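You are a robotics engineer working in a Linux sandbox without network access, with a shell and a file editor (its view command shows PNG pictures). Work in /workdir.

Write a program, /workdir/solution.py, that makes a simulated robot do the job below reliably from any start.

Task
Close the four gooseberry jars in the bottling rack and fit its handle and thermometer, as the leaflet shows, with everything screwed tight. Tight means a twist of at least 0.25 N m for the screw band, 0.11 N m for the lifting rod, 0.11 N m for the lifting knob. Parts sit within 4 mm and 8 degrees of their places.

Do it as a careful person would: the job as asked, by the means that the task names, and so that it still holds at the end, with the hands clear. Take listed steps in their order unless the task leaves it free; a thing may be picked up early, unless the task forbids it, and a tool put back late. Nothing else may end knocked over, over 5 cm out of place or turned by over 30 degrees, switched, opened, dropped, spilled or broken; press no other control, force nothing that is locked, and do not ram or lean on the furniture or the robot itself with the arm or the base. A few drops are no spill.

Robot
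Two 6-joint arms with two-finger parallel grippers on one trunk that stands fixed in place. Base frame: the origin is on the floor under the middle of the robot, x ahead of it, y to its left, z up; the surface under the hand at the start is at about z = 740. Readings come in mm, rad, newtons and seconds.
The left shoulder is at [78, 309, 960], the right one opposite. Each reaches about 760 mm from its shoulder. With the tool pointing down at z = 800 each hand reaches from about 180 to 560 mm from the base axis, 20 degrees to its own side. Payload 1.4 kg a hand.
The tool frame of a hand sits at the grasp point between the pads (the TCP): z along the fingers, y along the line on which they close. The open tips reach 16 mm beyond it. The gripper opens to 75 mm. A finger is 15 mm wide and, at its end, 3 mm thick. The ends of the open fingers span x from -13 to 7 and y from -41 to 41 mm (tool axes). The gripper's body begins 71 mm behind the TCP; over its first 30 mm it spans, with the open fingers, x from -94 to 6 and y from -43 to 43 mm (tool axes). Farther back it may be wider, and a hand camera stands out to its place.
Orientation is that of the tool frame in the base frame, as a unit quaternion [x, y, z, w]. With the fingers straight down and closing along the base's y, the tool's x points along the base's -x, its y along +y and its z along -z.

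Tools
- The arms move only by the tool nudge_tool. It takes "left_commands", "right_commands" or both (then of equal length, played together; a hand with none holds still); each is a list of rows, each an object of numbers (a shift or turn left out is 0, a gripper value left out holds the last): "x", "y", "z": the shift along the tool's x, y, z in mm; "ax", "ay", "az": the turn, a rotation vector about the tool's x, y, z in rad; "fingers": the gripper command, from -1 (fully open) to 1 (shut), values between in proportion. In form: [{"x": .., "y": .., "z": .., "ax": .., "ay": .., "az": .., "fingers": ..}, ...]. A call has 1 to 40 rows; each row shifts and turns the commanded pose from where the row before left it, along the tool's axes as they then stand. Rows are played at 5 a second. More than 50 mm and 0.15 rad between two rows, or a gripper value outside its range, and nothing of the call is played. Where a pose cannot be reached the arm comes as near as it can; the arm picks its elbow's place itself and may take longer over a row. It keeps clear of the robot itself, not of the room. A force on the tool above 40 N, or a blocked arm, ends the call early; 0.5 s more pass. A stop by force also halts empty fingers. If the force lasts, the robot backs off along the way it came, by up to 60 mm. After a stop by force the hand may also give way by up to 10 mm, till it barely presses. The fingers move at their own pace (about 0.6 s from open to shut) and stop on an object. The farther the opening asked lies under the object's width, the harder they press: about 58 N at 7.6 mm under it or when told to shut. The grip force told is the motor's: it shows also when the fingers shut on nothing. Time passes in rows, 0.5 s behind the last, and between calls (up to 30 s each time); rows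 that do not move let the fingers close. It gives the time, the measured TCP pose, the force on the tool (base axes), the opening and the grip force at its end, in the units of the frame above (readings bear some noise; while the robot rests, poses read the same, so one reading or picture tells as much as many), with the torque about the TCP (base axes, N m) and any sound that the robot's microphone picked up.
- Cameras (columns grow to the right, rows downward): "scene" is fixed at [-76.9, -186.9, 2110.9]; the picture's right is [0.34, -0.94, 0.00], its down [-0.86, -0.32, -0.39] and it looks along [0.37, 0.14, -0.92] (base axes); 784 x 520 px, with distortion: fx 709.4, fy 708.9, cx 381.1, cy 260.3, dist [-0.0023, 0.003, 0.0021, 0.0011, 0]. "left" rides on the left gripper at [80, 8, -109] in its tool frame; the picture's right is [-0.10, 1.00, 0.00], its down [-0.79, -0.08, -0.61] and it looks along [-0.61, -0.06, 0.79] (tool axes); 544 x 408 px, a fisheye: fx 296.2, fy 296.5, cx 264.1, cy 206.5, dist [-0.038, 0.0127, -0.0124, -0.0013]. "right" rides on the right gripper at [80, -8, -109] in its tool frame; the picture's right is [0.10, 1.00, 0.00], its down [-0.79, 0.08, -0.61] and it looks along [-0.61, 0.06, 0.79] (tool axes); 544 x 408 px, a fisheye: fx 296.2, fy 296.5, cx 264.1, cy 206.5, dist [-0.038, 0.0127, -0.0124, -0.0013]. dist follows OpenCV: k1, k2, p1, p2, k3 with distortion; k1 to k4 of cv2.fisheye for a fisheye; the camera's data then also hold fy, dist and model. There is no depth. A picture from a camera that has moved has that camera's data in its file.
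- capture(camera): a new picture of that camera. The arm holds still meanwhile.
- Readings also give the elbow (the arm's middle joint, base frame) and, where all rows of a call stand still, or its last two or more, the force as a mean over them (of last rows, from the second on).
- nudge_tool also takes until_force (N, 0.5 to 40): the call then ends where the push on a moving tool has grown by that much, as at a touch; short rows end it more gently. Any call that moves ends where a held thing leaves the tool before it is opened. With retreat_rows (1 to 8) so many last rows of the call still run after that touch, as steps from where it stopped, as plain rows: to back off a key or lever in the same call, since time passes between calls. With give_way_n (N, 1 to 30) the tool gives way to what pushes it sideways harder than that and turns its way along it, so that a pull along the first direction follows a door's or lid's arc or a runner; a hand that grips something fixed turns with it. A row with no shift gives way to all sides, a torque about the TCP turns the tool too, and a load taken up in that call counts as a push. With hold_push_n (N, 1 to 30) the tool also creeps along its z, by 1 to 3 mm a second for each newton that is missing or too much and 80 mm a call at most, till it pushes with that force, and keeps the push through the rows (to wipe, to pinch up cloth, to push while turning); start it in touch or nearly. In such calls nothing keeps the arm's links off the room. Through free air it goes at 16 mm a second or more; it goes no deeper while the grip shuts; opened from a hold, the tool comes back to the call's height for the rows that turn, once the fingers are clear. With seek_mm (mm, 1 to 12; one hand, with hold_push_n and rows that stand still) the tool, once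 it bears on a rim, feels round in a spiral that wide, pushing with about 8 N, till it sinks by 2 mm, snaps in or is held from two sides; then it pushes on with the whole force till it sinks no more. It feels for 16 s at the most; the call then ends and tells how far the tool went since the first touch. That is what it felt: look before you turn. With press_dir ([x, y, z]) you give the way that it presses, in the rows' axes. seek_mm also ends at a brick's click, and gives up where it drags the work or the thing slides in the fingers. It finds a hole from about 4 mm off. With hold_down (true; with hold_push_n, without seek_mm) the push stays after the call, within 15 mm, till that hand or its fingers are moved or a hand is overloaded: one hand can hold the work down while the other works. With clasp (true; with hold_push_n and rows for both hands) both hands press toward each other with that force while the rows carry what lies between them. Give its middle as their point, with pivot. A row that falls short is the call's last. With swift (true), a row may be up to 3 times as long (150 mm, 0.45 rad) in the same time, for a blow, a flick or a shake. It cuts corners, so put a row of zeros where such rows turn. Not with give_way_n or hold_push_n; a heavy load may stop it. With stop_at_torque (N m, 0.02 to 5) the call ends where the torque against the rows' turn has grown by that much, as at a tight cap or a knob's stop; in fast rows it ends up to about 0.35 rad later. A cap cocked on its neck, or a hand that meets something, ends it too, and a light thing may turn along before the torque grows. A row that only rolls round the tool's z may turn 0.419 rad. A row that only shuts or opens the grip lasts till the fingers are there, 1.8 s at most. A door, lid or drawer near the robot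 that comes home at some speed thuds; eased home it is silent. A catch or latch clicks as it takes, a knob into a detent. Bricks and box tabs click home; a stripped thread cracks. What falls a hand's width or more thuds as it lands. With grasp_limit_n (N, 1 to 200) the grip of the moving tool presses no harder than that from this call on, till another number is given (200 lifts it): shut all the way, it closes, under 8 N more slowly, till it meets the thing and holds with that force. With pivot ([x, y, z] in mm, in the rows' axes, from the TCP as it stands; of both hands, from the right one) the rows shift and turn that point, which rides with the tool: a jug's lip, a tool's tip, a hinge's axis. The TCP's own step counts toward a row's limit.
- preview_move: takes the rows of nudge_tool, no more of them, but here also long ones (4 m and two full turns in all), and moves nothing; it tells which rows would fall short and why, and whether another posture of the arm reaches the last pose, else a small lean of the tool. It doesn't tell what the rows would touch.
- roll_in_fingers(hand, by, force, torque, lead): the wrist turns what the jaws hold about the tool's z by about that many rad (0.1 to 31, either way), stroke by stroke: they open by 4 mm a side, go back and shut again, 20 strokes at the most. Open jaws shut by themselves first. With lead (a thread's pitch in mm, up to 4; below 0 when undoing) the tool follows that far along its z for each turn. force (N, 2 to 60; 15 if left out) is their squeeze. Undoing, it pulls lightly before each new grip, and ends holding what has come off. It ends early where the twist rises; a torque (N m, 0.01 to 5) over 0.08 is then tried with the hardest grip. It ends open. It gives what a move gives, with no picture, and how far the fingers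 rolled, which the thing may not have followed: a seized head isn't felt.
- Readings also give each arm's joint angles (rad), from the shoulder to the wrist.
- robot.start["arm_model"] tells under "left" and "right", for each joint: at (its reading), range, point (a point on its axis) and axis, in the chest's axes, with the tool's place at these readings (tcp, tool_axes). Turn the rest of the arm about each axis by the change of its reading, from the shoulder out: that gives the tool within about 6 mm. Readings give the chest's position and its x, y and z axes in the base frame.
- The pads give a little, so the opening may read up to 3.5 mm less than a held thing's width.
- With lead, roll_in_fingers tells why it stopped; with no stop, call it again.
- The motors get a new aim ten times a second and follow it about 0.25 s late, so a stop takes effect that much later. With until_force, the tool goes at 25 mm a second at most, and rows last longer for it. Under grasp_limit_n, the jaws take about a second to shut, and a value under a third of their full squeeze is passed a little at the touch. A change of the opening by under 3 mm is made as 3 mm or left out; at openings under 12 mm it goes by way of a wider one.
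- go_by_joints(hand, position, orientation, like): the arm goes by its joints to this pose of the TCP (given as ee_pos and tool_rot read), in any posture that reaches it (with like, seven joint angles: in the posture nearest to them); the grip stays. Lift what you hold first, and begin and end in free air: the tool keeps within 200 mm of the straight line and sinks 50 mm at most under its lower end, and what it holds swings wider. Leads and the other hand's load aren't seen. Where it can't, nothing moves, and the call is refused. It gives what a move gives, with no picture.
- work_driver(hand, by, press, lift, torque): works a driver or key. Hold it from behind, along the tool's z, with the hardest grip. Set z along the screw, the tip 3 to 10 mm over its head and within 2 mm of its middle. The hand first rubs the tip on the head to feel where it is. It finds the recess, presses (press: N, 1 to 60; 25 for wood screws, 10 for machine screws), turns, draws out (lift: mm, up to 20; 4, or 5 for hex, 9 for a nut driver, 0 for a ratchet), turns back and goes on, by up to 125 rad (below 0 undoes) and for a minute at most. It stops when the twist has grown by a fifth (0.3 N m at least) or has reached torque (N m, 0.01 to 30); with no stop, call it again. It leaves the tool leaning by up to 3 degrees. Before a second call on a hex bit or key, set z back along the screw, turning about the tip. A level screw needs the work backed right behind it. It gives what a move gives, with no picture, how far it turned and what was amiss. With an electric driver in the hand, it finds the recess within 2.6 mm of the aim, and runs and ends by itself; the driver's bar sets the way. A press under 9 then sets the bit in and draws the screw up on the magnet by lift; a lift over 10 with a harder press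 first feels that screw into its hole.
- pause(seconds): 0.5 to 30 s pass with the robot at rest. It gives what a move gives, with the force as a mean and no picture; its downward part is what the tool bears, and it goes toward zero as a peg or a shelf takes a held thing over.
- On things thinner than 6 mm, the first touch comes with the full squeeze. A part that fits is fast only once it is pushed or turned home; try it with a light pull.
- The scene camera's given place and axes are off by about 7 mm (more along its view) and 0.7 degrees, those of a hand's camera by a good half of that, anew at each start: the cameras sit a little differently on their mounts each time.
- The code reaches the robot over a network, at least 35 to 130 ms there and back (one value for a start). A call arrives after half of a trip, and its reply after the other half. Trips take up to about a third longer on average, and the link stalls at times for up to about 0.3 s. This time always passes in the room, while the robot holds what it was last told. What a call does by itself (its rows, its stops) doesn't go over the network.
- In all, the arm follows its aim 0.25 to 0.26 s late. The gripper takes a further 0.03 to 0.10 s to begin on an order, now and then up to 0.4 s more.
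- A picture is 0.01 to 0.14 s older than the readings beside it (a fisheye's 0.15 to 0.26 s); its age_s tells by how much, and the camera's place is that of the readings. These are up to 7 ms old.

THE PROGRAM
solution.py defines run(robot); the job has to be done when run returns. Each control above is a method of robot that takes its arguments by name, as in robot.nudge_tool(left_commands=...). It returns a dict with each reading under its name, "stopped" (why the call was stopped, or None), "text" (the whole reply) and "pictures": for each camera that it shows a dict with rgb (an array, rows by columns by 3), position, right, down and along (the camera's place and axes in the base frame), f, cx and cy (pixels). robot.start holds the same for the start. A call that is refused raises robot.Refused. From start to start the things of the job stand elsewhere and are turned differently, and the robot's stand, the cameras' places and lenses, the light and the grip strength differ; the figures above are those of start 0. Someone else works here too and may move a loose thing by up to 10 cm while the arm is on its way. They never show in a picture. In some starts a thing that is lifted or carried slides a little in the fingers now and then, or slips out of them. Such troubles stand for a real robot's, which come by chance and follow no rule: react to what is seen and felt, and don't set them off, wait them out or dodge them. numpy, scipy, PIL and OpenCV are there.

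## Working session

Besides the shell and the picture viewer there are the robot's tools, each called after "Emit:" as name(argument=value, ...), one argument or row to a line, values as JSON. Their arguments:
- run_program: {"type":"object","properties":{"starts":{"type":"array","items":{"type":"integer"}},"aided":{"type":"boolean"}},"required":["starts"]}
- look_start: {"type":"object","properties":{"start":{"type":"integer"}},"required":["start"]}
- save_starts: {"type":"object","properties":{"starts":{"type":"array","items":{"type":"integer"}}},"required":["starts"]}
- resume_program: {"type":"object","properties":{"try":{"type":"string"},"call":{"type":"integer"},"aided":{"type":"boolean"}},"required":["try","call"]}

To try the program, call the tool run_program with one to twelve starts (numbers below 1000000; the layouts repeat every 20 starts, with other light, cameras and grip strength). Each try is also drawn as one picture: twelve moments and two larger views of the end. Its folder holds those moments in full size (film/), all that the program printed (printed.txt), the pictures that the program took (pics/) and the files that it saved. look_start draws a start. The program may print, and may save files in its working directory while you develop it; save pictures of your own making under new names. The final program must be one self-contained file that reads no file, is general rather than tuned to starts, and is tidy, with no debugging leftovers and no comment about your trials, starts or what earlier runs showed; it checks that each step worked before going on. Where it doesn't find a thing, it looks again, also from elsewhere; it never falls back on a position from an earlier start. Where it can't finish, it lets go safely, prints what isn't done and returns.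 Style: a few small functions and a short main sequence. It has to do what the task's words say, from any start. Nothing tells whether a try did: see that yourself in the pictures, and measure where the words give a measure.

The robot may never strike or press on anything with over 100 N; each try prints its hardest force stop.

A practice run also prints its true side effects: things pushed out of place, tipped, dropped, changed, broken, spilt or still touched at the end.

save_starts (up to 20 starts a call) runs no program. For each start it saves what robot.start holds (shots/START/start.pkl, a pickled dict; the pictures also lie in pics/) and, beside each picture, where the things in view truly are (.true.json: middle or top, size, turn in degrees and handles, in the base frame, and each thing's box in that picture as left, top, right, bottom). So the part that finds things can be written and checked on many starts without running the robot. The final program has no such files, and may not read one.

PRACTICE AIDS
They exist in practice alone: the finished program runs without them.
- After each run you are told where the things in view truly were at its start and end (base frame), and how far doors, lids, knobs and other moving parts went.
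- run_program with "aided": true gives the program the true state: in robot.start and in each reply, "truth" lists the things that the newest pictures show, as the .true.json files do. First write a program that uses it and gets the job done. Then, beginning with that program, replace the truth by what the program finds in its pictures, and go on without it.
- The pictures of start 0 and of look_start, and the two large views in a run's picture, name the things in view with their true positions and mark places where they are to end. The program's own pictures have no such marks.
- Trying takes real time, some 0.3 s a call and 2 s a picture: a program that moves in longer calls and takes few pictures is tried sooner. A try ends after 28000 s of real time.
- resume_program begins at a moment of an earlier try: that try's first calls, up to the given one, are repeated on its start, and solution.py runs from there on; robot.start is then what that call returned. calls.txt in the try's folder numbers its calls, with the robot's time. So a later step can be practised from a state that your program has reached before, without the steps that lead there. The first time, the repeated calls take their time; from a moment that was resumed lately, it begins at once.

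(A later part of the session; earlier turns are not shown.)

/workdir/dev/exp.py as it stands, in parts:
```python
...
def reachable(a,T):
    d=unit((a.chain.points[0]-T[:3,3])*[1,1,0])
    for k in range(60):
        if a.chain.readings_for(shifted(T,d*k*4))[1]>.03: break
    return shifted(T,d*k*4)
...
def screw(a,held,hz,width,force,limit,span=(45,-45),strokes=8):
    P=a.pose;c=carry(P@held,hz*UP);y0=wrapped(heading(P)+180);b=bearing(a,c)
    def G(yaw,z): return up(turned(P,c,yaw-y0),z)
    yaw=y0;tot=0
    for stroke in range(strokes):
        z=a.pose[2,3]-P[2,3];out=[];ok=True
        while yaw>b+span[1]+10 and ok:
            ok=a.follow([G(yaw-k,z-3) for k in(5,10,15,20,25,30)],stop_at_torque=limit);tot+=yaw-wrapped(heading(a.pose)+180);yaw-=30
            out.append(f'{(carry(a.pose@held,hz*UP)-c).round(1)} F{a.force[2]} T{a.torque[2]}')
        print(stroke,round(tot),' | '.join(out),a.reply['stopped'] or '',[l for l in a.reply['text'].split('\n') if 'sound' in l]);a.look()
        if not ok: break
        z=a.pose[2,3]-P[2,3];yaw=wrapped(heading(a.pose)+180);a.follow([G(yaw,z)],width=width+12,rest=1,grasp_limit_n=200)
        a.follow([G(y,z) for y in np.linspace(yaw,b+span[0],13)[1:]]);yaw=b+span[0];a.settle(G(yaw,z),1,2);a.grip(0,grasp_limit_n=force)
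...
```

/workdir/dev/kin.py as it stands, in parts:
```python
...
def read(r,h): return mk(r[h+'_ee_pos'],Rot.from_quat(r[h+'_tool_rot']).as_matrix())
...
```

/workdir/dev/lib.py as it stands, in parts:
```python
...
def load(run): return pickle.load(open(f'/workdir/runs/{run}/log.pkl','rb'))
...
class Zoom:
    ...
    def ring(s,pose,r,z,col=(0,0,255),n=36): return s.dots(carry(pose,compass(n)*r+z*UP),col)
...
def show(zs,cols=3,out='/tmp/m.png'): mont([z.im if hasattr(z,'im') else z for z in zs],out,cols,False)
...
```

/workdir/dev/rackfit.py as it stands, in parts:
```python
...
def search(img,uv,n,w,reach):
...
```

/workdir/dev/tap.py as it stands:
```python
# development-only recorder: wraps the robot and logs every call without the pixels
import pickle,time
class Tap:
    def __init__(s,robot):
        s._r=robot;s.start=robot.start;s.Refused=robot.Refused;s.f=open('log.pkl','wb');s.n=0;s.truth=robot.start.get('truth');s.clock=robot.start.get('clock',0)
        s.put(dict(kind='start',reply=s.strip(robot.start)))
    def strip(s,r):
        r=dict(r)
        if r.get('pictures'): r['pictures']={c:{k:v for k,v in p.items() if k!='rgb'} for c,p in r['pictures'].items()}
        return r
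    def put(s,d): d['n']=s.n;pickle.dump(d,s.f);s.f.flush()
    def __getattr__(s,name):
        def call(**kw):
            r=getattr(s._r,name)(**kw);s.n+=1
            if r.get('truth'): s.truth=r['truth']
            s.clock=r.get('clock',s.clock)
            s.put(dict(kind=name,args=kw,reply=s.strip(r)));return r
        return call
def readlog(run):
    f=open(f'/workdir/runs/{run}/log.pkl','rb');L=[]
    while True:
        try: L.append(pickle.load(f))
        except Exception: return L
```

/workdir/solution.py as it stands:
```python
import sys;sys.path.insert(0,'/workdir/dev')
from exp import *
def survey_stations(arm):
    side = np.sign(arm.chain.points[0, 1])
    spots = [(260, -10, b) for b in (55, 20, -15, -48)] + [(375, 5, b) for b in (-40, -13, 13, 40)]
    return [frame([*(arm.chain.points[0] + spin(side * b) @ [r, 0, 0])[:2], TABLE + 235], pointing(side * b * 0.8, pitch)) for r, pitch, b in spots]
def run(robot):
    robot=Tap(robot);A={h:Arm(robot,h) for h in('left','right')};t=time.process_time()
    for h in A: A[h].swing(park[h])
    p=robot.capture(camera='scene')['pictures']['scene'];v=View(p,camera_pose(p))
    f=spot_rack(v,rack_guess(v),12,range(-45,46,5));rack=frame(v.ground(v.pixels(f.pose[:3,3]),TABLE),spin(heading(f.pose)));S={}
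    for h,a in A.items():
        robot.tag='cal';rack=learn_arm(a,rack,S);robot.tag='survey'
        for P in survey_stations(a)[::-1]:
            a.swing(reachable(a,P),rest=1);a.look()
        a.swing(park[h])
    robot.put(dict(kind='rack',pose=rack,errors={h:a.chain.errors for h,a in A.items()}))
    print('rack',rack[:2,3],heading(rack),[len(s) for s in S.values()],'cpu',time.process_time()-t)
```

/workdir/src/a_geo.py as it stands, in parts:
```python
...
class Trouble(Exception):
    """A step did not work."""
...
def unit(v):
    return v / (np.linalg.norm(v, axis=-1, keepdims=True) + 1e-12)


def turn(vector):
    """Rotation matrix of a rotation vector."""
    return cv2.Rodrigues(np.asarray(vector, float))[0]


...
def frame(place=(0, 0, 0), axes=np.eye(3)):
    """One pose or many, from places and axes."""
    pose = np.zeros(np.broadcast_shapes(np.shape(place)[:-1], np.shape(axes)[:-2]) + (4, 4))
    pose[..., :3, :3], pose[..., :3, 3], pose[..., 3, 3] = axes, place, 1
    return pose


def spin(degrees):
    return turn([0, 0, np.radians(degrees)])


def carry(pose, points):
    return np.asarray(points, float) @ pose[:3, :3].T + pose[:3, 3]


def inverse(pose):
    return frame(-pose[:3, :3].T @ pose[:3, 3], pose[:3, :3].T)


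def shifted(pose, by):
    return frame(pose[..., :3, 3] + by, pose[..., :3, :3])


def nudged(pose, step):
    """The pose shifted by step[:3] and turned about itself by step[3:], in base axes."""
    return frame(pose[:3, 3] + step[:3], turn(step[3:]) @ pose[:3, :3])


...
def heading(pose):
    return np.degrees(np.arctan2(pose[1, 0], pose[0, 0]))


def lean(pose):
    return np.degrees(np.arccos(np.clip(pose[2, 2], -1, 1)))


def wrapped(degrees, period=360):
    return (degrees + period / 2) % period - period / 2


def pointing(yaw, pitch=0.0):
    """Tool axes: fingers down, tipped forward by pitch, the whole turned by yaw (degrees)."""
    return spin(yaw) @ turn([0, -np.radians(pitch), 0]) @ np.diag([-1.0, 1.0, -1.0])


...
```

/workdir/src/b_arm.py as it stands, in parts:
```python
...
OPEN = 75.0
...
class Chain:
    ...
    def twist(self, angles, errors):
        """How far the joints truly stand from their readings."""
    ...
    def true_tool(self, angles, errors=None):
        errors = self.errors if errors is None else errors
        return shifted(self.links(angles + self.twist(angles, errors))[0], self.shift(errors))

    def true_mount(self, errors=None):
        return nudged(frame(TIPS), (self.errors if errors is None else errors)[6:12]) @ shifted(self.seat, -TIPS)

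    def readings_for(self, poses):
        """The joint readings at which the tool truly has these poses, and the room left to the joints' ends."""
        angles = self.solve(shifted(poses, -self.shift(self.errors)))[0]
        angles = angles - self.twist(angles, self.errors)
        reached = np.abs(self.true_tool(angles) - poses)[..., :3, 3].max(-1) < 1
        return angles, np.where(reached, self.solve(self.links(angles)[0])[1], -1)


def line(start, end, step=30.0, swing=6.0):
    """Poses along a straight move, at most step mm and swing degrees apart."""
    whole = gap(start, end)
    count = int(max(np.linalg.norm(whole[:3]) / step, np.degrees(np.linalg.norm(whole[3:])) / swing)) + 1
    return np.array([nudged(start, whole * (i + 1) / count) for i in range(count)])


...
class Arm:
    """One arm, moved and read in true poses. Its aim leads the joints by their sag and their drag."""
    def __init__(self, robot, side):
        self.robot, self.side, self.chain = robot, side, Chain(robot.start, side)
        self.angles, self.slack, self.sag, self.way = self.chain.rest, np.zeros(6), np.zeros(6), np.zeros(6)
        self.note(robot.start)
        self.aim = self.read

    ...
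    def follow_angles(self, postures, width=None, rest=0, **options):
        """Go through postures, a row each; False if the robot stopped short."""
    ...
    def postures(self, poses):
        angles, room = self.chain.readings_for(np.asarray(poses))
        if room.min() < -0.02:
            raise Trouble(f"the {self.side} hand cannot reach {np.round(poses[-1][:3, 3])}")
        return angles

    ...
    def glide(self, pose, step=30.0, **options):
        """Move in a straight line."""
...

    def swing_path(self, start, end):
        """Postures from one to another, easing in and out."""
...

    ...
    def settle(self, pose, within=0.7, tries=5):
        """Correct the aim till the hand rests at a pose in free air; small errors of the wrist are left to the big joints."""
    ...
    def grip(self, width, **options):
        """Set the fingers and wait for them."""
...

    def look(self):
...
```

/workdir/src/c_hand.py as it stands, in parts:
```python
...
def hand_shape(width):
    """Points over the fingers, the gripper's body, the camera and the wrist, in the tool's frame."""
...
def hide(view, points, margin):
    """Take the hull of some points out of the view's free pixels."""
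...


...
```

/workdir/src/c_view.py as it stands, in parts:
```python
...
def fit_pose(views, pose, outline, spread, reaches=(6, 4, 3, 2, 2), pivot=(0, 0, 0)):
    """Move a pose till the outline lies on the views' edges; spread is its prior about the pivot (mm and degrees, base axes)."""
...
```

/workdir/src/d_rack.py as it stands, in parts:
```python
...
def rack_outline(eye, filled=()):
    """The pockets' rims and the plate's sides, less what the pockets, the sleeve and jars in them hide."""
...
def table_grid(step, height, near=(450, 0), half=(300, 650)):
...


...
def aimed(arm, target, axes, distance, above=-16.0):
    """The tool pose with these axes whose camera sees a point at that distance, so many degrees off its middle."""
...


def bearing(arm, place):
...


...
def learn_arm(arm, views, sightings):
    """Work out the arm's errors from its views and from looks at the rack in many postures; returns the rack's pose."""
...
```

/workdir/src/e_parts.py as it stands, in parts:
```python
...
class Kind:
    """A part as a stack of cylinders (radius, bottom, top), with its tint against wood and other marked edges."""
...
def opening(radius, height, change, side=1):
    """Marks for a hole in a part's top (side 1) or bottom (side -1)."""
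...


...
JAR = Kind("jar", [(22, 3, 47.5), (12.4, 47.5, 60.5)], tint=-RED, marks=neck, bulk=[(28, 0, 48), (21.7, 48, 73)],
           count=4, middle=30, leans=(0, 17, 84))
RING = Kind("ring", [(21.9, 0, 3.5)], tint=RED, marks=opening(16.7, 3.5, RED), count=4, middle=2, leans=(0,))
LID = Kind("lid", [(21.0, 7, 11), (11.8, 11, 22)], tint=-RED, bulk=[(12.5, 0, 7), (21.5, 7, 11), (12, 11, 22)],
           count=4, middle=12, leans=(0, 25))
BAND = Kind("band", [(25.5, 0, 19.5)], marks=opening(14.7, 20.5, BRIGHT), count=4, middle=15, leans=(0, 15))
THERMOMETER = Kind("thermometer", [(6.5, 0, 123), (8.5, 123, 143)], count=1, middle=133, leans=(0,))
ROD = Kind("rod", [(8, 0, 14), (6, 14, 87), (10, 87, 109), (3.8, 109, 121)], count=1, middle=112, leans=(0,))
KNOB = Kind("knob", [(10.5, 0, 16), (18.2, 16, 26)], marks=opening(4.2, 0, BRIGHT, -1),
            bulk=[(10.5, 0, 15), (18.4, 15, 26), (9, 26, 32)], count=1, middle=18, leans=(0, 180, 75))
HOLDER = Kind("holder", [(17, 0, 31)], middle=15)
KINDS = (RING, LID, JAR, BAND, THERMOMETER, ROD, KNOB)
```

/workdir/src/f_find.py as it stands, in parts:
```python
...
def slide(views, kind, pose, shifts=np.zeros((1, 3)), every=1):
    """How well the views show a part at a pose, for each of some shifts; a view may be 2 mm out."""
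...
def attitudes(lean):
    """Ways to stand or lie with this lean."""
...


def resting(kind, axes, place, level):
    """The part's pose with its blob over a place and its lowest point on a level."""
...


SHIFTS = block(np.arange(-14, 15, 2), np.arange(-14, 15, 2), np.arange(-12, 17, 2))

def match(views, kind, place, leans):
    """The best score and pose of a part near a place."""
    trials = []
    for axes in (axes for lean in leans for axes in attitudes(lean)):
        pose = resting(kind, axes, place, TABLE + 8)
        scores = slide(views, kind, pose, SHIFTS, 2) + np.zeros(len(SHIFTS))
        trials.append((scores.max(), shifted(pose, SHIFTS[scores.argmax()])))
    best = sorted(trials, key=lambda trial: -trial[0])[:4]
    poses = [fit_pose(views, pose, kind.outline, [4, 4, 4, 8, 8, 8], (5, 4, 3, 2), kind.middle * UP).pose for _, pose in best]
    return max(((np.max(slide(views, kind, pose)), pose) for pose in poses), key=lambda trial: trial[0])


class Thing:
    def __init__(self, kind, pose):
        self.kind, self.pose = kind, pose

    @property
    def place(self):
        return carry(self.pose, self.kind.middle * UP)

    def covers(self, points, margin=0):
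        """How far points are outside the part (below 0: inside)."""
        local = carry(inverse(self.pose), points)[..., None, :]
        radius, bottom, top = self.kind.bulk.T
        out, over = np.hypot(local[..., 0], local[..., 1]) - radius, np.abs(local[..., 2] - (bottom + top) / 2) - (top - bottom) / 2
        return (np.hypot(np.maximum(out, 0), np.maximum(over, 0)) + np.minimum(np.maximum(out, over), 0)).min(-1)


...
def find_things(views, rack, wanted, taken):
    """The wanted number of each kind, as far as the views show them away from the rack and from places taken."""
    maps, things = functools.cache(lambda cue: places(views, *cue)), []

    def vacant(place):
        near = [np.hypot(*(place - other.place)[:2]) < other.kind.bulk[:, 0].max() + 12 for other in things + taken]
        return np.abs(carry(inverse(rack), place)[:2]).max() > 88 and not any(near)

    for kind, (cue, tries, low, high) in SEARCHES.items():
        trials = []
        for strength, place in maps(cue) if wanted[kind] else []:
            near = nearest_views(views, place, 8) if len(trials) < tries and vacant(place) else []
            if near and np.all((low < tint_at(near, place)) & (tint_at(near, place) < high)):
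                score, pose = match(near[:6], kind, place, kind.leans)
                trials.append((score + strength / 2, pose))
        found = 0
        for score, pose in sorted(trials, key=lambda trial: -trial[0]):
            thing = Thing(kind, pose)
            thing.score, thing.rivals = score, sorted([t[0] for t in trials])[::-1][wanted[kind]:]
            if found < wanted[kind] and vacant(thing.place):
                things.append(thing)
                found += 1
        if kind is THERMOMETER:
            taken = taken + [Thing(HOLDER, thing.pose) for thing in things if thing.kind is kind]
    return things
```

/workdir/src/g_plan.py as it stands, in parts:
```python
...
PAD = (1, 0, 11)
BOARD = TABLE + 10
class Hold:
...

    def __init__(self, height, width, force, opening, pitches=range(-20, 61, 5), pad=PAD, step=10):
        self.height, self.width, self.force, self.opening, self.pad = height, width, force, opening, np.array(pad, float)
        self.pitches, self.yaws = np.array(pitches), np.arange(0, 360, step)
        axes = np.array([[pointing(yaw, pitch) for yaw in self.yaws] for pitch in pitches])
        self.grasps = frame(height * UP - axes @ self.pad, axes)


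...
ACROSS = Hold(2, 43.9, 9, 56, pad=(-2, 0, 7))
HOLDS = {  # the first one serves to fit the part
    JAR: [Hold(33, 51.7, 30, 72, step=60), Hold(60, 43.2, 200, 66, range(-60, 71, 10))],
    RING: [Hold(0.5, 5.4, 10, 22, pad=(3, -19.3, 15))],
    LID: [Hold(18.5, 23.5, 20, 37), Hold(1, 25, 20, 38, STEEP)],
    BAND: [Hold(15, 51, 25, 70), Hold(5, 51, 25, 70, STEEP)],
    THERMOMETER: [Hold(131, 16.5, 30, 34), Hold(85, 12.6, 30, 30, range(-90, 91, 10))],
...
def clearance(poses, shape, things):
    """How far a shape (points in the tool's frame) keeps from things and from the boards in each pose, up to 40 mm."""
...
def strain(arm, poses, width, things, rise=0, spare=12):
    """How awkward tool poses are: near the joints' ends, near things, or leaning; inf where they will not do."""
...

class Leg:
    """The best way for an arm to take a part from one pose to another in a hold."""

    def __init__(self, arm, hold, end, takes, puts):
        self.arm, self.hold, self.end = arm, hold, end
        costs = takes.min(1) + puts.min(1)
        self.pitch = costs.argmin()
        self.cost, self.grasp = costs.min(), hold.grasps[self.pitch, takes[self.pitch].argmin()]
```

```bash
cd /workdir; python - <<'E'
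p='src/e_parts.py';s=open(p).read()
s=s.replace('''HOLDER = Kind("holder", [(17, 0, 31)], middle=15)
KINDS = (RING, LID, JAR, BAND, THERMOMETER, ROD, KNOB)''','''KINDS = (JAR, RING, LID, BAND, THERMOMETER, ROD, KNOB)

FLATS = Kind("flats", [(22, 3, 47.5)], marks=flats)
HOLDER = Kind("holder", [(17, 0, 31)], middle=15)
PUCK = Kind("puck", [(19.5, -12, 0), (16, 0, 4)], middle=0)
POCKET = Kind("pocket", [(33, 0, RIM)], middle=14)
TUBE = Kind("sleeve", [(10, 6, 50)], marks=opening(7, 50, BRIGHT), middle=50)
STUD = Kind("stud", [(8, 6, 17), (4, 17, 31)], middle=31)''')
open(p,'w').write(s)
p='src/f_find.py';s=open(p).read()
s=s.replace("            thing.score, thing.rivals = score, sorted([t[0] for t in trials])[::-1][wanted[kind]:]\n","")
s=s.replace("def covers(self, points, margin=0):","def covers(self, points):")
s=s.replace("for score, pose in sorted(trials, key=lambda trial: -trial[0]):","for _, pose in sorted(trials, key=lambda trial: -trial[0]):")
open(p,'w').write(s)
p='src/g_plan.py';s=open(p).read()
s=s.replace("pad=PAD, step=10","pad=PAD, step=7.5")
s=s[:s.index('class Leg')]+'''def reachable(arm, pose):
    """The pose, drawn in toward the shoulder as far as it has to be."""
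    poses = shifted(pose, np.arange(0, 240, 3)[:, None] * unit((arm.chain.points[0] - pose[:3, 3]) * [1, 1, 0]))
    return poses[np.argmax(arm.chain.readings_for(poses)[1] > 0.03)]


def over(pose, height):
    """A tool pose drawn back upward, in the plane between its fingers."""
    return shifted(pose, height * unit(UP - pose[2, 1] * pose[:3, 1]))


def ways(arm, goal):
    """Lists of postures that lead to a goal: the direct one, then ever higher ones."""
    start, end = arm.pose, arm.postures([goal])[0]
    yield arm.swing_path(arm.angles, end)
    for level in np.arange(min(start[2, 3], goal[2, 3]) + 25, TABLE + 330, 25):
        first, last = (reachable(arm, over(pose, level - pose[2, 3])) if pose[2, 3] < level - 5 else pose for pose in (start, goal))
        rise, fall = arm.postures(line(start, first, 25)), arm.postures([last, *line(last, goal, 20)])
        yield np.vstack([rise, arm.swing_path(rise[-1], fall[0]), fall[1:]])


def travel(scene, arm, goal, width=None, **options):
    """Take the hand and what it holds to a pose, by the lowest way that keeps clear."""
    shape = np.vstack([hand_shape(arm.width), carry(arm.held, arm.load.kind.hull) if arm.load else hand_shape(width or OPEN)])
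    things = [thing for thing in scene.things if thing is not arm.load]
    best = None
    for path in ways(arm, reachable(arm, goal)):
        steps = np.vstack([arm.angles, path])
        poses = arm.chain.true_tool(np.vstack([steps, (steps[1:] + steps[:-1]) / 2]))
        clear = clearance(poses, shape, things)
        needs = [clear[end] - 2 + 0.1 * np.linalg.norm(poses[:, :3, 3] - poses[end, :3, 3], axis=1) for end in (0, len(path))]
        lack = (np.minimum(np.minimum(*needs), 22) - clear).max()
        best = min(best or (np.inf,), (lack, path), key=lambda way: way[0])
        if lack < 0:
            break
    if not arm.follow_angles(best[1], width=width, **options):
        raise Trouble(f"the {arm.side} hand was stopped on its way")


class Leg:
    """An arm's best way to take a part from one pose to another in a hold."""

    def __init__(self, arm, hold, end, takes, puts):
        self.arm, self.hold, self.end = arm, hold, end
        costs = takes.min(1) + puts.min(1)
        self.cost, self.grasp = costs.min(), hold.grasps[costs.argmin(), takes[costs.argmin()].argmin()]


def strains(scene, arm, hold, pose, thing, rise):
    """The strain of each of a hold's grasps, with the part at a pose."""
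    return strain(arm, pose @ hold.grasps, hold.opening, scene.around(Thing(thing.kind, pose), thing), rise)


def direct_leg(scene, thing, pose, seat):
    hold, rise = HOLDS[thing.kind][0], seat.fitting.depth + 6
    return cheapest(Leg(arm, hold, seat.pose, strains(scene, arm, hold, pose, thing, 0.7 * rise),
                        strains(scene, arm, hold, seat.pose, thing, rise)) for arm in scene.arms)


def cheapest(legs):
    return min(legs, key=lambda leg: leg.cost)


def free_spots(scene, thing, near, half, step, spare):
    """Places on the table with that much room to all other things."""
    spots = table_grid(step, TABLE + 15, near, (half, half)).reshape(-1, 3)
    room = np.min([other.covers(spots) for other in scene.things if other is not thing], 0)
    return spots[(room > spare) & (spots[:, 0] > 270) & (spots[:, 0] < 580) & (np.abs(spots[:, 1]) < 480)] - 5 * UP


def relay_leg(scene, thing, seat):
    """A first leg to a place on the table from which the part can be taken on to its seat."""
    spots = sorted(free_spots(scene, thing, (420, 0), 480, 30, 55), key=lambda spot: np.linalg.norm(spot - thing.place))
    takes = {(arm, hold): strains(scene, arm, hold, thing.pose, thing, 15) for arm in scene.arms for hold in HOLDS[thing.kind]}
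    legs = []
    for end in frame(spots[::len(spots) // 16 + 1]):
        onward = direct_leg(scene, thing, end, seat).cost + np.linalg.norm(end[:3, 3] - thing.place) / 300
        legs += [Leg(arm, hold, end, costs + onward, strains(scene, arm, hold, end, thing, 25))
                 for (arm, hold), costs in takes.items() if costs.min() + onward < np.inf]
    return legs
'''
open(p,'w').write(s)
p='src/b_arm.py';s=open(p).read()
s=s.replace("""        self.note(robot.start)
""","""        self.load = self.hold = self.held = None
        self.note(robot.start)
""")
open(p,'w').write(s)
E
cat > src/h_look.py <<'E'


# ---------------------------------------------------------------- keeping track of things

class Missing(Trouble):
    """A part is not where it was thought to be."""


class Scene:
    """The arms, the rack, the loose parts, and the things that stay where they are."""

    def __init__(self, robot):
        self.arms = [Arm(robot, side) for side in ("left", "right")]
        self.rack, self.loose, self.fixed = None, [], []

    @property
    def things(self):
        return self.loose + self.fixed

    def under(self, thing):
        """The fixed things on a part's axis."""
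        return [other for other in self.fixed if np.hypot(*(other.place - thing.place)[:2]) < 10]

    def around(self, thing, *spared):
        return [other for other in self.things if other not in (*self.under(thing), thing, *spared)]

    def park(self, but=None):
        for arm in self.arms:
            side = np.sign(arm.chain.points[0, 1])
            pose = frame([230, side * 480, TABLE + 230], pointing(side * 20))
            if arm is not but and np.linalg.norm(gap(arm.pose, pose)) > 40:
                travel(self, arm, pose)


def survey(scene, arm):
    """Views of the arm's half of the table, from above all that stands on it."""
    side, views = np.sign(arm.chain.points[0, 1]), []
    scene.park(but=arm)
    for reach, pitch, angle in [(375, 5, a) for a in (40, 13, -13, -40)] + [(260, -10, a) for a in (-48, -15, 20, 55)]:
        place = arm.chain.points[0] + spin(side * angle) @ [reach, 0, 0]
        travel(scene, arm, frame([*place[:2], TABLE + 235], pointing(0.8 * side * angle, pitch)), width=OPEN, rest=1)
        views.append(arm.look())
    return views


def take_stock(scene, views, wanted):
    """Add the wanted parts to the scene, and what they stand in."""
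    for thing in find_things(views, scene.rack, wanted, scene.things):
        scene.loose.append(thing)
        if thing.kind in (RING, THERMOMETER) and thing.pose[2, 3] > BOARD + (6 if thing.kind is RING else -20):
            scene.fixed.append(Thing(PUCK if thing.kind is RING else HOLDER, thing.pose))


def get_bearings(scene):
    """Calibrate both arms on the rack and find all the parts."""
    views, sightings = [], {}
    for arm in scene.arms:
        seen = survey(scene, arm)
        scene.rack = learn_arm(arm, seen, sightings)
        views += seen
    for view in views:
        view.place()
    scene.fixed = [Thing(kind, scene.rack @ frame(place))
                   for kind, place in [(POCKET, pocket) for pocket in POCKETS] + [(TUBE, SLEEVE), (STUD, 0 * UP)]]
    take_stock(scene, views, {kind: kind.count for kind in KINDS})


def stations(scene, arm, place):
    """Two poses from which the camera sees a place from near by and from different sides."""
    axes = np.array([pointing(bearing(arm, place) + yaw, pitch) for yaw in range(-60, 61, 15) for pitch in range(-10, 51, 10)])
    poses = np.concatenate([aimed(arm, place, axes, distance) for distance in (185, 220, 270)])
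    sights = (poses @ arm.chain.mount)[:, :3, 3] - place
    costs = strain(arm, poses, OPEN, scene.things, spare=40) + np.linalg.norm(sights, axis=1) / 40
    apart = np.linalg.norm(unit(sights)[:, None] - unit(sights), axis=2)
    pair = np.unravel_index(np.argmin(costs[:, None] + costs + 12 * np.maximum(0.55 - apart, 0)), apart.shape)
    return sorted(poses[list(pair)], key=lambda pose: np.linalg.norm(gap(arm.pose, pose) * [1, 1, 1, 150, 150, 150]))


def turn_to_flats(views, pose):
    """A jar's pose, turned about its axis to where its six sides show."""
    poses = [pose @ frame(axes=spin(yaw)) for yaw in range(-30, 30, 3)]
    return poses[np.argmax([np.max(slide(views, FLATS, pose)) for pose in poses])]


def refine(views, thing, shift=2.0, tilt=4.0):
    """Fit a part's pose to views; returns how well the last of them shows it."""
    fit = fit_pose(views, thing.pose, thing.kind.outline, [shift] * 3 + [tilt] * 3, (5, 4, 3, 2, 2), thing.kind.middle * UP)
    thing.pose = fit.pose
    return np.max(slide(views[-1:], thing.kind, thing.pose))


def inspect(scene, arm, thing):
    """Look at a loose part from near by and measure its pose; returns the views."""
    views = []
    scene.park(but=arm)
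    for pose in stations(scene, arm, thing.place):
        travel(scene, arm, pose, width=OPEN, rest=1)
        views.append(arm.look())
    score, pose = max(match(views, thing.kind, thing.place, thing.kind.leans), best_match(views, thing.kind, [thing.pose]),
                      key=lambda trial: trial[0])
    if score < 0.25:
        raise Missing(f"the {thing.kind.name} is not where it was")
    thing.pose = turn_to_flats(views, pose) if thing.kind is JAR else pose
    return views


def centred(held, hold):
    """A part's pose in the tool's frame after the fingers have closed on it."""
    grasp = inverse(min(hold.grasps.reshape(-1, 4, 4), key=lambda grasp: -np.trace(held[:3, :3] @ grasp[:3, :3])))
    tilt = np.arctan2(np.cross(grasp[:3, 2], held[:3, 2])[1], grasp[:3, 2] @ held[:3, 2])
    point = carry(held, hold.height * UP) * [1, 0, 1] + hold.pad * [0, 1, 0]
    return frame(point, turn([0, tilt, 0]) @ grasp[:3, :3]) @ frame(-hold.height * UP)


def check_load(arm):
    """Feel and see whether the part is still in the fingers, and how it sits there; returns the view, with the part masked."""
    thing, view = arm.load, arm.look()
    if abs(arm.width - arm.hold.width) > 3.5:
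        raise Missing(f"the {thing.kind.name} has slipped out of the fingers")
    own = copy.copy(view)
    own.pose = arm.chain.true_mount()
    pivot = arm.hold.height * UP
    starts = [arm.held @ frame(pivot)]
    starts += [nudged(starts[0], np.r_[shift, 0, np.radians(tilt), 0]) for shift in -np.outer([0, 4], arm.held[:3, 2]) for tilt in (-10, 0, 10)][1:]
    fits = [fit_pose([own], start @ frame(-pivot), thing.kind.outline, [1, 0.4, 1, 0.7, 3, 0.7], (6, 4, 3, 2, 2), pivot) for start in starts]
    best = max(fits, key=lambda fit: fit.share)
    arm.held = (best if best.share > 1.2 * fits[0].share else fits[0]).pose
    thing.pose = arm.pose @ arm.held
    hide(view, carry(thing.pose, thing.kind.hull), 2)
    return view


def aim_at(scene, view, seat):
    """Correct a seat's pose by what the view shows of the things that the part goes on."""
    base = seat.base
    if base.kind is POCKET:
        filled = [i for i, pocket in enumerate(POCKETS) if len(scene.under(Thing(JAR, scene.rack @ frame(pocket)))) > 1]
        fit = fit_pose([view], scene.rack, lambda eye: rack_outline(eye, filled), [2, 2, 0.7, 0.1, 0.1, 0.5], (6, 4, 3, 2, 2))
        pose = fit.pose @ inverse(scene.rack) @ base.pose
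    else:
        fit = fit_pose([view], base.pose, base.kind.outline, [1.5, 1.5, 0.5, 0.1, 0.1, 0.1], (6, 4, 3, 2, 2), base.kind.middle * UP)
        pose = fit.pose
    return shifted(seat.pose, pose[:3, 3] - base.pose[:3, 3]) if fit.share > 0.3 else seat.pose
E
python - <<'E'
p='/workdir/src/f_find.py';s=open(p).read()
a=s.index('def match(');b=s.index('class Thing')
s=s[:a]+'''def best_match(views, kind, poses):
    """The best score and pose of a part near any of some poses."""
    trials = []
    for pose in poses:
        scores = slide(views, kind, pose, SHIFTS, 2) + np.zeros(len(SHIFTS))
        trials.append((scores.max(), shifted(pose, SHIFTS[scores.argmax()])))
    best = sorted(trials, key=lambda trial: -trial[0])[:4]
    poses = [fit_pose(views, pose, kind.outline, [4, 4, 4, 8, 8, 8], (5, 4, 3, 2), kind.middle * UP).pose for _, pose in best]
    return max(((np.max(slide(views, kind, pose)), pose) for pose in poses), key=lambda trial: trial[0])


def match(views, kind, place, leans):
    """The best score and pose of a part that rests on the table near a place."""
    return best_match(views, kind, [resting(kind, axes, place, TABLE + 8) for lean in leans for axes in attitudes(lean)])


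'''+s[b:]
open(p,'w').write(s)
E
cat > src/i_work.py <<'E'


# ---------------------------------------------------------------- handling the parts

class Fitting:
    """How a part goes on its base: the height of its foot when let go, how far it sinks in on the way there,
    how much farther it is screwed, and the twist at which the screwing ends."""

    def __init__(self, base, height, depth, thread=0, twist=0):
        self.base, self.height, self.depth, self.thread, self.twist = base, height, depth, thread, twist


FITTINGS = {JAR: Fitting(POCKET, 8, 20), RING: Fitting(JAR, 70, 3), LID: Fitting(JAR, 65, 8), BAND: Fitting(JAR, 64, 12, 6, 0.45),
            THERMOMETER: Fitting(TUBE, 8, 42), ROD: Fitting(STUD, 23, 8, 6, 0.2), KNOB: Fitting(ROD, 114, 7, 5, 0.2)}
TRIES = [(0, 0), (1.4, 0), (-1.4, 0), (0, 1.3), (0, -1.3), (2.8, 0), (-2.8, 0), (1.6, 1.5), (-1.6, -1.5), (1.6, -1.5), (-1.6, 1.5)]


class Seat:
    """The place where a part belongs."""

    def __init__(self, kind, base):
        self.kind, self.base, self.fitting = kind, base, FITTINGS[kind]

    @property
    def pose(self):
        return self.base.pose @ frame(self.fitting.height * UP)


def hover(thing, hold):
    """How far over a grasp the fingertips are clear of the part."""
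    return max(carry(thing.pose, thing.kind.hull)[:, 2].max() - carry(thing.pose, hold.height * UP)[2] + 15, 25)


def approach(arm, goal):
    """Bring the open fingers down round a part."""
    arm.glide(over(goal, 13), step=12)
    for height in (13, 5):
        arm.settle(over(goal, height), 1.0, 2)


def reach_for(scene, arm, thing, hold, grasp, views):
    """Go over a part, make sure that it is still there, and lower the fingers round it."""
    scene.park(but=arm)
    travel(scene, arm, over(thing.pose @ grasp, hover(thing, hold)), width=hold.opening, rest=1)
    if refine([view for view in views if view.chain is arm.chain] + [arm.look()], thing, tilt=2.0) < 0.15:
        raise Missing(f"the {thing.kind.name} has been moved")
    goal = thing.pose @ grasp
    approach(arm, goal)
    if hold is HOLDS[RING][0]:
        arm.glide(over(goal, -2), step=4)
    else:
        arm.settle(goal, 0.8, 3)


def take(scene, leg, thing, views):
    arm, hold = leg.arm, leg.hold
    reach_for(scene, arm, thing, hold, leg.grasp, views)
    arm.grip(0, grasp_limit_n=hold.force)
    if abs(arm.width - hold.width) > 2.5:
        let_go(arm, hold)
        raise Trouble(f"the fingers did not get the {thing.kind.name}")
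    arm.load, arm.hold, arm.held = thing, hold, centred(inverse(arm.pose) @ thing.pose, hold)
    arm.glide(over(arm.pose, 38 if thing.kind is THERMOMETER else 14), step=8)
    arm.glide(reachable(arm, shifted(arm.pose, 12 * UP)), rest=1)
    check_load(arm)


def let_go(arm, hold):
    """Open the fingers and draw them up clear of the part."""
    arm.follow([arm.pose], width=11 if hold is HOLDS[RING][0] else hold.opening, rest=2)
    arm.load = None
    arm.glide(over(arm.pose, 12), step=8)
    arm.glide(reachable(arm, over(arm.pose, 35)), step=15, width=OPEN if hold is HOLDS[RING][0] else None, rest=1)


def carry_over(scene, arm, end, height):
    """Bring the held part to that height over a pose; returns how it is to be turned there."""
    spins = frame(axes=np.array([spin(yaw) for yaw in arm.hold.yaws]))
    goals = end @ spins @ inverse(arm.held)
    costs = strain(arm, goals, arm.hold.opening, scene.around(Thing(arm.load.kind, end), arm.load), height - 24)
    if costs.min() == np.inf:
        raise Trouble(f"the {arm.load.kind.name} cannot be put down as it is held")
    travel(scene, arm, shifted(goals[costs.argmin()], height * UP), rest=1)
    return spins[costs.argmin()]


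def press(arm, goal, height):
    """Lower the hand softly toward a height over a goal; returns the height that it has got to."""
    arm.glide(shifted(goal, height * UP), step=4, rest=1)
    return arm.pose[2, 3] - goal[2, 3]


def push_home(arm, goal, depth):
    """Lower a part into its seat; where it stops on the rim, lift it and try a little to the side."""
    level = spin(heading(goal))
    for offset in TRIES:
        aim = shifted(goal, level @ [*offset, 0])
        arm.glide(shifted(aim, (depth + 4) * UP), step=12)
        arm.settle(shifted(aim, (depth + 4) * UP), 0.45)
        if (depth < 12 or press(arm, aim, depth - 7) < depth - 3.5) and press(arm, aim, -2) < 2.5:
            return
        arm.glide(shifted(aim, (depth + 4) * UP), step=8)
    raise Trouble(f"the {arm.load.kind.name} does not go in")


def put_in(scene, arm, seat):
    thing, depth = arm.load, seat.fitting.depth
    turned = carry_over(scene, arm, seat.pose, depth + 32)
    goal = aim_at(scene, check_load(arm), seat) @ turned @ inverse(arm.held)
    if thing.kind is RING:
        goal = shifted(goal, depth * UP)
        depth = 0
    push_home(arm, goal, depth)
    thing.pose = seat.pose
    let_go(arm, arm.hold)


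def put_down(scene, arm, end):
    """Stand the held part on the table or on a board."""
    thing = arm.load
    turned = carry_over(scene, arm, end, 30)
    check_load(arm)
    goal = end @ turned @ inverse(arm.held)
    arm.settle(shifted(goal, 8 * UP), 1.5, 3)
    for height in (-4, -8, -13):
        if press(arm, goal, height) > height + 2.5:
            break
    thing.pose = arm.pose @ arm.held
    let_go(arm, arm.hold)


def landing_leg(scene, ring):
    """A short hop for a ring, from its puck to a free place on the board."""
    middle = np.mean([thing.place for thing in scene.fixed if thing.kind in (PUCK, HOLDER)], 0)
    spots = free_spots(scene, ring, ring.place, 90, 6, 27)
    room = np.min([other.covers(spots) for other in scene.things], 0)
    costs = np.linalg.norm(spots - ring.place, axis=1) + 0.25 * np.linalg.norm(spots - middle, axis=1) - 2 * np.minimum(room, 36)
    end = frame(spots[costs.argmin()], ring.pose[:3, :3])
    return cheapest(Leg(arm, ACROSS, end, sum(strains(scene, arm, ACROSS, pose, ring, 25) for pose in (ring.pose, end)),
                        np.zeros(ACROSS.grasps.shape[:2])) for arm in scene.arms)


def hop(scene, ring, views):
    """Lift a ring off its puck and drop it close by, before it can creep out of the fingers."""
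    leg = landing_leg(scene, ring)
    arm = leg.arm
    reach_for(scene, arm, ring, ACROSS, leg.grasp, views)
    start, way = arm.pose, leg.end[:3, 3] - ring.pose[:3, 3]
    arm.grip(39.5, grasp_limit_n=ACROSS.force)
    steps = [share * way * [1, 1, 0] + height * UP for share, height in ((0, 26), (0.5, 26), (1, 22), (1, 4), (1, 2))]
    arm.follow(shifted(start, np.array(steps)), width=42.8)
    ring.pose = leg.end
    let_go(arm, ACROSS)


def widest_stroke(scene, thing, pose):
    """An arm and its tool poses for a long, easy, clockwise turn of a part."""
    hold, best = HOLDS[thing.kind][0], (np.inf,)
    for arm in scene.arms:
        costs = worst = strains(scene, arm, hold, pose, thing, 12)
        for count in range(2, 26):
            worst = np.maximum(worst, np.roll(costs, count - 1, 1))
            pitch, first = np.unravel_index(worst.argmin(), worst.shape)
            if worst.min() + 40 / count < best[0]:
                best = worst.min() + 40 / count, arm, pose @ hold.grasps[pitch, first - np.arange(count)]
    if best[0] == np.inf:
        raise Trouble(f"no hand can turn the {thing.kind.name}")
    return best[1:]


def stroke(arm, poses, hold, twist):
    """Grip, turn till the twist has grown by that much, and go back open; returns the angle turned and whether it has."""
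    arm.settle(poses[0], 1.5, 2)
    arm.grip(0, grasp_limit_n=200)
    if abs(arm.width - hold.width) > 3.5:
        let_go(arm, hold)
        raise Missing("the part to be screwed is not between the fingers")
    stopped = not arm.follow(shifted(poses[1:], (arm.pose[2, 3] - poses[0, 2, 3] - 2) * UP), stop_at_torque=twist)
    reached = np.argmin([np.linalg.norm(gap(arm.pose, pose)[3:]) for pose in poses])
    arm.follow([arm.pose], width=hold.opening - 4, rest=1)
    arm.follow(poses[reached::-1])
    return reached * hold.yaws[1], stopped


def tighten(scene, thing, seat):
    """Screw a part down till two strokes in a row end at its twist."""
    hold = HOLDS[thing.kind][0]
    end = shifted(thing.pose, -seat.fitting.thread * UP)
    arm, poses = widest_stroke(scene, thing, end)
    scene.park(but=arm)
    travel(scene, arm, over(poses[0], hover(thing, hold) + seat.fitting.thread), width=hold.opening)
    approach(arm, poses[0])
    total, stops = 0, 0
    while stops < 2 and total < (1500 if thing.kind is BAND else 3600):
        angle, stopped = stroke(arm, poses, hold, seat.fitting.twist)
        total, stops = total + angle + 5, stops + 1 if stopped else 0
    thing.pose = end
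    let_go(arm, hold)
    if stops < 2:
        raise Trouble(f"the {thing.kind.name} does not get tight")
    return arm


def check_seated(arm, thing):
    """Look whether a part sits where it was put."""
    seen = Thing(thing.kind, thing.pose)
    score = refine([arm.look()], seen, 1.5, 3.0)
    if score < 0.2 or np.linalg.norm(seen.place - thing.place) > 3.5 or lean(seen.pose) > 6:
        raise Trouble(f"the {thing.kind.name} does not sit right")


def on_puck(scene, thing):
    return thing.kind is RING and any(other.kind is PUCK for other in scene.under(thing))


def nearer_arm(scene, thing):
    return min(scene.arms, key=lambda arm: np.linalg.norm(thing.place - arm.chain.points[0]))


def bring(scene, thing, seat):
    """Take a part one step nearer to its seat; True once it is in."""
    leg = landing_leg(scene, thing) if on_puck(scene, thing) else direct_leg(scene, thing, thing.pose, seat)
    views = inspect(scene, leg.arm if leg.cost < np.inf else nearer_arm(scene, thing), thing)
    if on_puck(scene, thing):
        hop(scene, thing, views)
        return False
    leg = direct = direct_leg(scene, thing, thing.pose, seat)
    if direct.cost == np.inf:
        leg = cheapest([direct] + relay_leg(scene, thing, seat))
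    if leg.cost == np.inf:
        raise Trouble(f"no hand can take the {thing.kind.name}")
    take(scene, leg, thing, views)
    if leg is not direct:
        put_down(scene, leg.arm, leg.end)
        return False
    put_in(scene, leg.arm, seat)
    check_seated(leg.arm, thing)
    return True
E
cat > src/j_job.py <<'E'


# ---------------------------------------------------------------- the job

def search_again(scene, kind):
    """Look over the table for the parts of a kind that are unaccounted for."""
    views = [view for arm in scene.arms for view in survey(scene, arm)]
    known = sum(thing.kind is kind for thing in scene.things)
    take_stock(scene, views, {other: kind.count - known if other is kind else 0 for other in KINDS})


def easiest(scene, seat):
    """The loose part that is best brought to a seat."""
    if not any(thing.kind is seat.kind for thing in scene.loose):
        search_again(scene, seat.kind)
    things = [thing for thing in scene.loose if thing.kind is seat.kind]
    if not things:
        raise Trouble(f"no {seat.kind.name} is to be seen")
    return min(things, key=lambda thing: min(direct_leg(scene, thing, thing.pose, seat).cost, 99))


def free_hands(scene):
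    """Stand what a hand still holds on the table."""
    for arm in scene.arms:
        if arm.load and abs(arm.width - arm.hold.width) < 3.5:
            spots = free_spots(scene, arm.load, arm.pose[:3, 3], 240, 20, 50)
            put_down(scene, arm, frame(min(spots, key=lambda spot: np.linalg.norm(spot - arm.chain.points[0]))))
        arm.load = None


def install(scene, seat):
    """Fetch a part, fit it and screw it tight; what goes wrong is tried again."""
    thing = None
    for _ in range(8):
        try:
            thing = thing or easiest(scene, seat)
            if bring(scene, thing, seat):
                if seat.fitting.twist:
                    check_seated(tighten(scene, thing, seat), thing)
                scene.loose.remove(thing)
                scene.fixed.append(thing)
                return
        except Trouble as trouble:
            print(f"Trying again: {trouble}.")
            free_hands(scene)
            if isinstance(trouble, Missing):
                scene.loose.remove(thing)
                thing = None
    raise Trouble(f"a {seat.kind.name} could not be fitted")


def run(robot):
    scene = Scene(robot)
    try:
        get_bearings(scene)
        for kind in KINDS:
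            for base in [thing for thing in scene.fixed if thing.kind is FITTINGS[kind].base]:
                install(scene, Seat(kind, base))
        print("All done.")
    except (Trouble, robot.Refused) as trouble:
        print(f"Not finished: {trouble}.")
    scene.park()
E
cat > build.py <<'E'
"""build.py [dev]: concatenate src/*.py into solution.py (dev: with the tracing hooks)."""
import glob,sys
text=''.join(open(f).read() for f in sorted(glob.glob('/workdir/src/[a-y]_*.py')))
if len(sys.argv)>1:
    text+='\n\n'+open('/workdir/dev/tap.py').read()+'\n'+open('/workdir/dev/hooks.py').read()
    for f in sys.argv[2:]: text+='\n'+open(f).read()
open('/workdir/solution.py','w').write(text);print(len(text.split('\n')),'lines')
E
cat > dev/hooks.py <<'E'
# ---- development tracing
import os,re,traceback,io
cv2.setNumThreads(1)
np.set_printoptions(precision=1,suppress=True,linewidth=200)
TAP=None;SCENE=None;LASTFIT=[]
START=int(re.search(r'start(\d+)',os.getcwd()).group(1)) if 'start' in os.getcwd() else -1
def log(*a): print(f'{TAP.n:4d} {TAP.clock:5.0f}',*a,flush=True)
def dg(a,b): g=gap(a,b);return f'{g[:3]}{np.degrees(g[3:])}'
def hook(f):
    name=f.__name__.rstrip('_');orig=globals()[name];globals()[name]=lambda *a,**k:f(orig,*a,**k)
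_look=Arm.look
def _look2(self):
    v=_look(self);v.n=TAP.n
    TAP.put(dict(kind='view',side=self.side,pose=v.pose,tool=v.tool,angles=v.angles,width=float(self.width),errors=self.chain.errors,mount=self.chain.true_mount(),tag=traceback.extract_stack()[-2].name))
    return v
Arm.look=_look2
_send=Arm.send
def _send2(self,rows,**o):
    r=_send(self,rows,**o);t=self.reply['text']
    extra=[l for l in t.split('\n') if 'sound' in l]
    if extra or not r and 'torque grew' not in t: log('   !',self.side,self.reply['stopped'],extra,[l[:150] for l in t.split('\n') if 'reach' in l],self.pose[:3,3])
    return r
Arm.send=_send2
def note(what,**k): TAP.put(dict(kind='note',what=what,**k))
def truth(kind,place):
    l=[t for t in TAP.truth or [] if kind.name in t['name'] and np.hypot(*(np.array(t['centre'][:2])-place[:2]))<30]
    return ' '.join(f"truth{t['centre']}{t['foot_top_z'][0]} y{t['yaw']} t{t['tilt']}" for t in l)
@hook
def fit_pose_(o,*a,**k):
    f=o(*a,**k);LASTFIT.append(f);del LASTFIT[:-10];return f
@hook
def get_bearings_(o,s):
    o(s);log('rack',s.rack[:2,3],round(heading(s.rack),1),'cpu',round(time.process_time()),' '.join(f'{t.kind.name[:3]}({t.place[0]:.0f},{t.place[1]:.0f},{lean(t.pose):.0f})' for t in s.loose))
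@hook
def inspect_(o,s,arm,t):
    p=t.place;n=TAP.n
    try: V=o(s,arm,t)
    except Trouble: note('inspect',part=t.kind.name,pose=t.pose,ok=False);raise
    note('inspect',part=t.kind.name,pose=t.pose,ok=True,views=[v.n for v in V])
    log('inspect',t.kind.name,arm.side[0],t.pose[:3,3],f'lean {lean(t.pose):.1f} yaw {wrapped(heading(t.pose),60):.0f} moved',t.place-p,f'score {np.max(slide(V,t.kind,t.pose)):.2f}',truth(t.kind,t.place));return V
@hook
def refine_(o,V,t,*a,**k):
    p=t.pose@frame(t.kind.middle*UP);r=o(V,t,*a,**k);note('refine',part=t.kind.name,pose=t.pose,views=[v.n for v in V],by=traceback.extract_stack()[-3].name,score=r)
    log('  refine',dg(p,t.pose@frame(t.kind.middle*UP)),f'score {r:.2f} share {LASTFIT[-1].share:.2f}',truth(t.kind,t.place));return r
@hook
def reach_for_(o,s,arm,t,hold,grasp,V):
    o(s,arm,t,hold,grasp,V);log('  at',arm.side[0],f'pitch {180-lean(grasp):.0f}',dg(t.pose@grasp,arm.pose),'F',arm.force)
@hook
def check_load_(o,arm):
    P=frame(arm.hold.height*UP);h=arm.held
    try: v=o(arm)
    except Trouble: log('  load lost w',arm.width);raise
    note('load',part=arm.load.kind.name,pose=arm.load.pose,views=[v.n],held=arm.held)
    log('  load w',arm.width,'pad',carry(arm.held,arm.hold.height*UP),dg(h@P,arm.held@P),'shares',np.array([100*f.share for f in LASTFIT[-6:]]).astype(int));return v
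@hook
def aim_at_(o,s,v,seat):
    r=o(s,v,seat);note('aim',part=seat.base.kind.name,pose=shifted(seat.base.pose,r[:3,3]-seat.pose[:3,3]),views=[v.n]);log('  aim',seat.pose[:3,3],r[:3,3]-seat.pose[:3,3],f'share {LASTFIT[-1].share:.2f}');return r
@hook
def press_(o,arm,goal,h):
    m=gap(goal,arm.pose)[:3];r=o(arm,goal,h);log(f'   press {h:.0f} from',m,'to',gap(goal,arm.pose)[:3],'F',arm.force,'w',arm.width);return r
STROKES=[]
@hook
def stroke_(o,arm,poses,hold,tw):
    f=arm.follow;info=[]
    def follow(p,**k):
        z=arm.pose[2,3];r=f(p,**k)
        if 'stop_at_torque' in k: info.append(f'{arm.pose[2,3]-z:.1f}/{float(arm.torque[2]):.2f}')
        return r
    arm.follow=follow
    try: r=o(arm,poses,hold,tw)
    finally: del arm.follow
    STROKES.append(f"{r[0]:.0f}{'S' if r[1] else ''}:{info[0]}");return r
@hook
def tighten_(o,*a):
    del STROKES[:]
    try: return o(*a)
    finally: log('  strokes',' '.join(STROKES))
@hook
def widest_stroke_(o,*a):
    r=o(*a);log('  stroke',r[0].side[0],f'pitch {180-lean(r[1][0]):.0f} n {len(r[1])}');return r
class Pick(pickle.Pickler):
    def persistent_id(s,x):
        if x is TAP: return 'tap'
        if isinstance(x,Kind): return 'kind:'+x.name
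def state(s): return dict(rack=s.rack,loose=[(t.kind.name,t.pose) for t in s.loose],fixed=[(t.kind.name,t.pose) for t in s.fixed],arms={a.side:dict(errors=a.chain.errors,seat=a.chain.seat,sag=a.sag,way=a.way,slack=a.slack,aim=a.aim) for a in s.arms})
@hook
def install_(o,s,seat):
    note('state',part=seat.kind.name,**state(s));log('==',seat.kind.name,'cpu',round(time.process_time()))
    if seat.kind.name in SKIP.get(START,SKIP.get(None,())): return
    try: o(s,seat)
    except Trouble as e:
        log('FAILED',e)
        if not GO_ON: raise
SKIP={};GO_ON=True
@hook
def run_(o,robot):
    global TAP
    TAP=Tap(robot);o(TAP);log('end cpu',round(time.process_time()))
E
python build.py dev; python -m pyflakes solution.py 2>/dev/null | head; python -c "import solution"
```

```text
1703 lines
```

```bash
cd /workdir; cat > /tmp/cfg.py <<'E'
SKIP={4:('jar','ring','lid','band'),1:('thermometer','rod','knob','band'),9:('ring','thermometer','rod','knob')}
E
python build.py dev /tmp/cfg.py
```

```text
1705 lines
```

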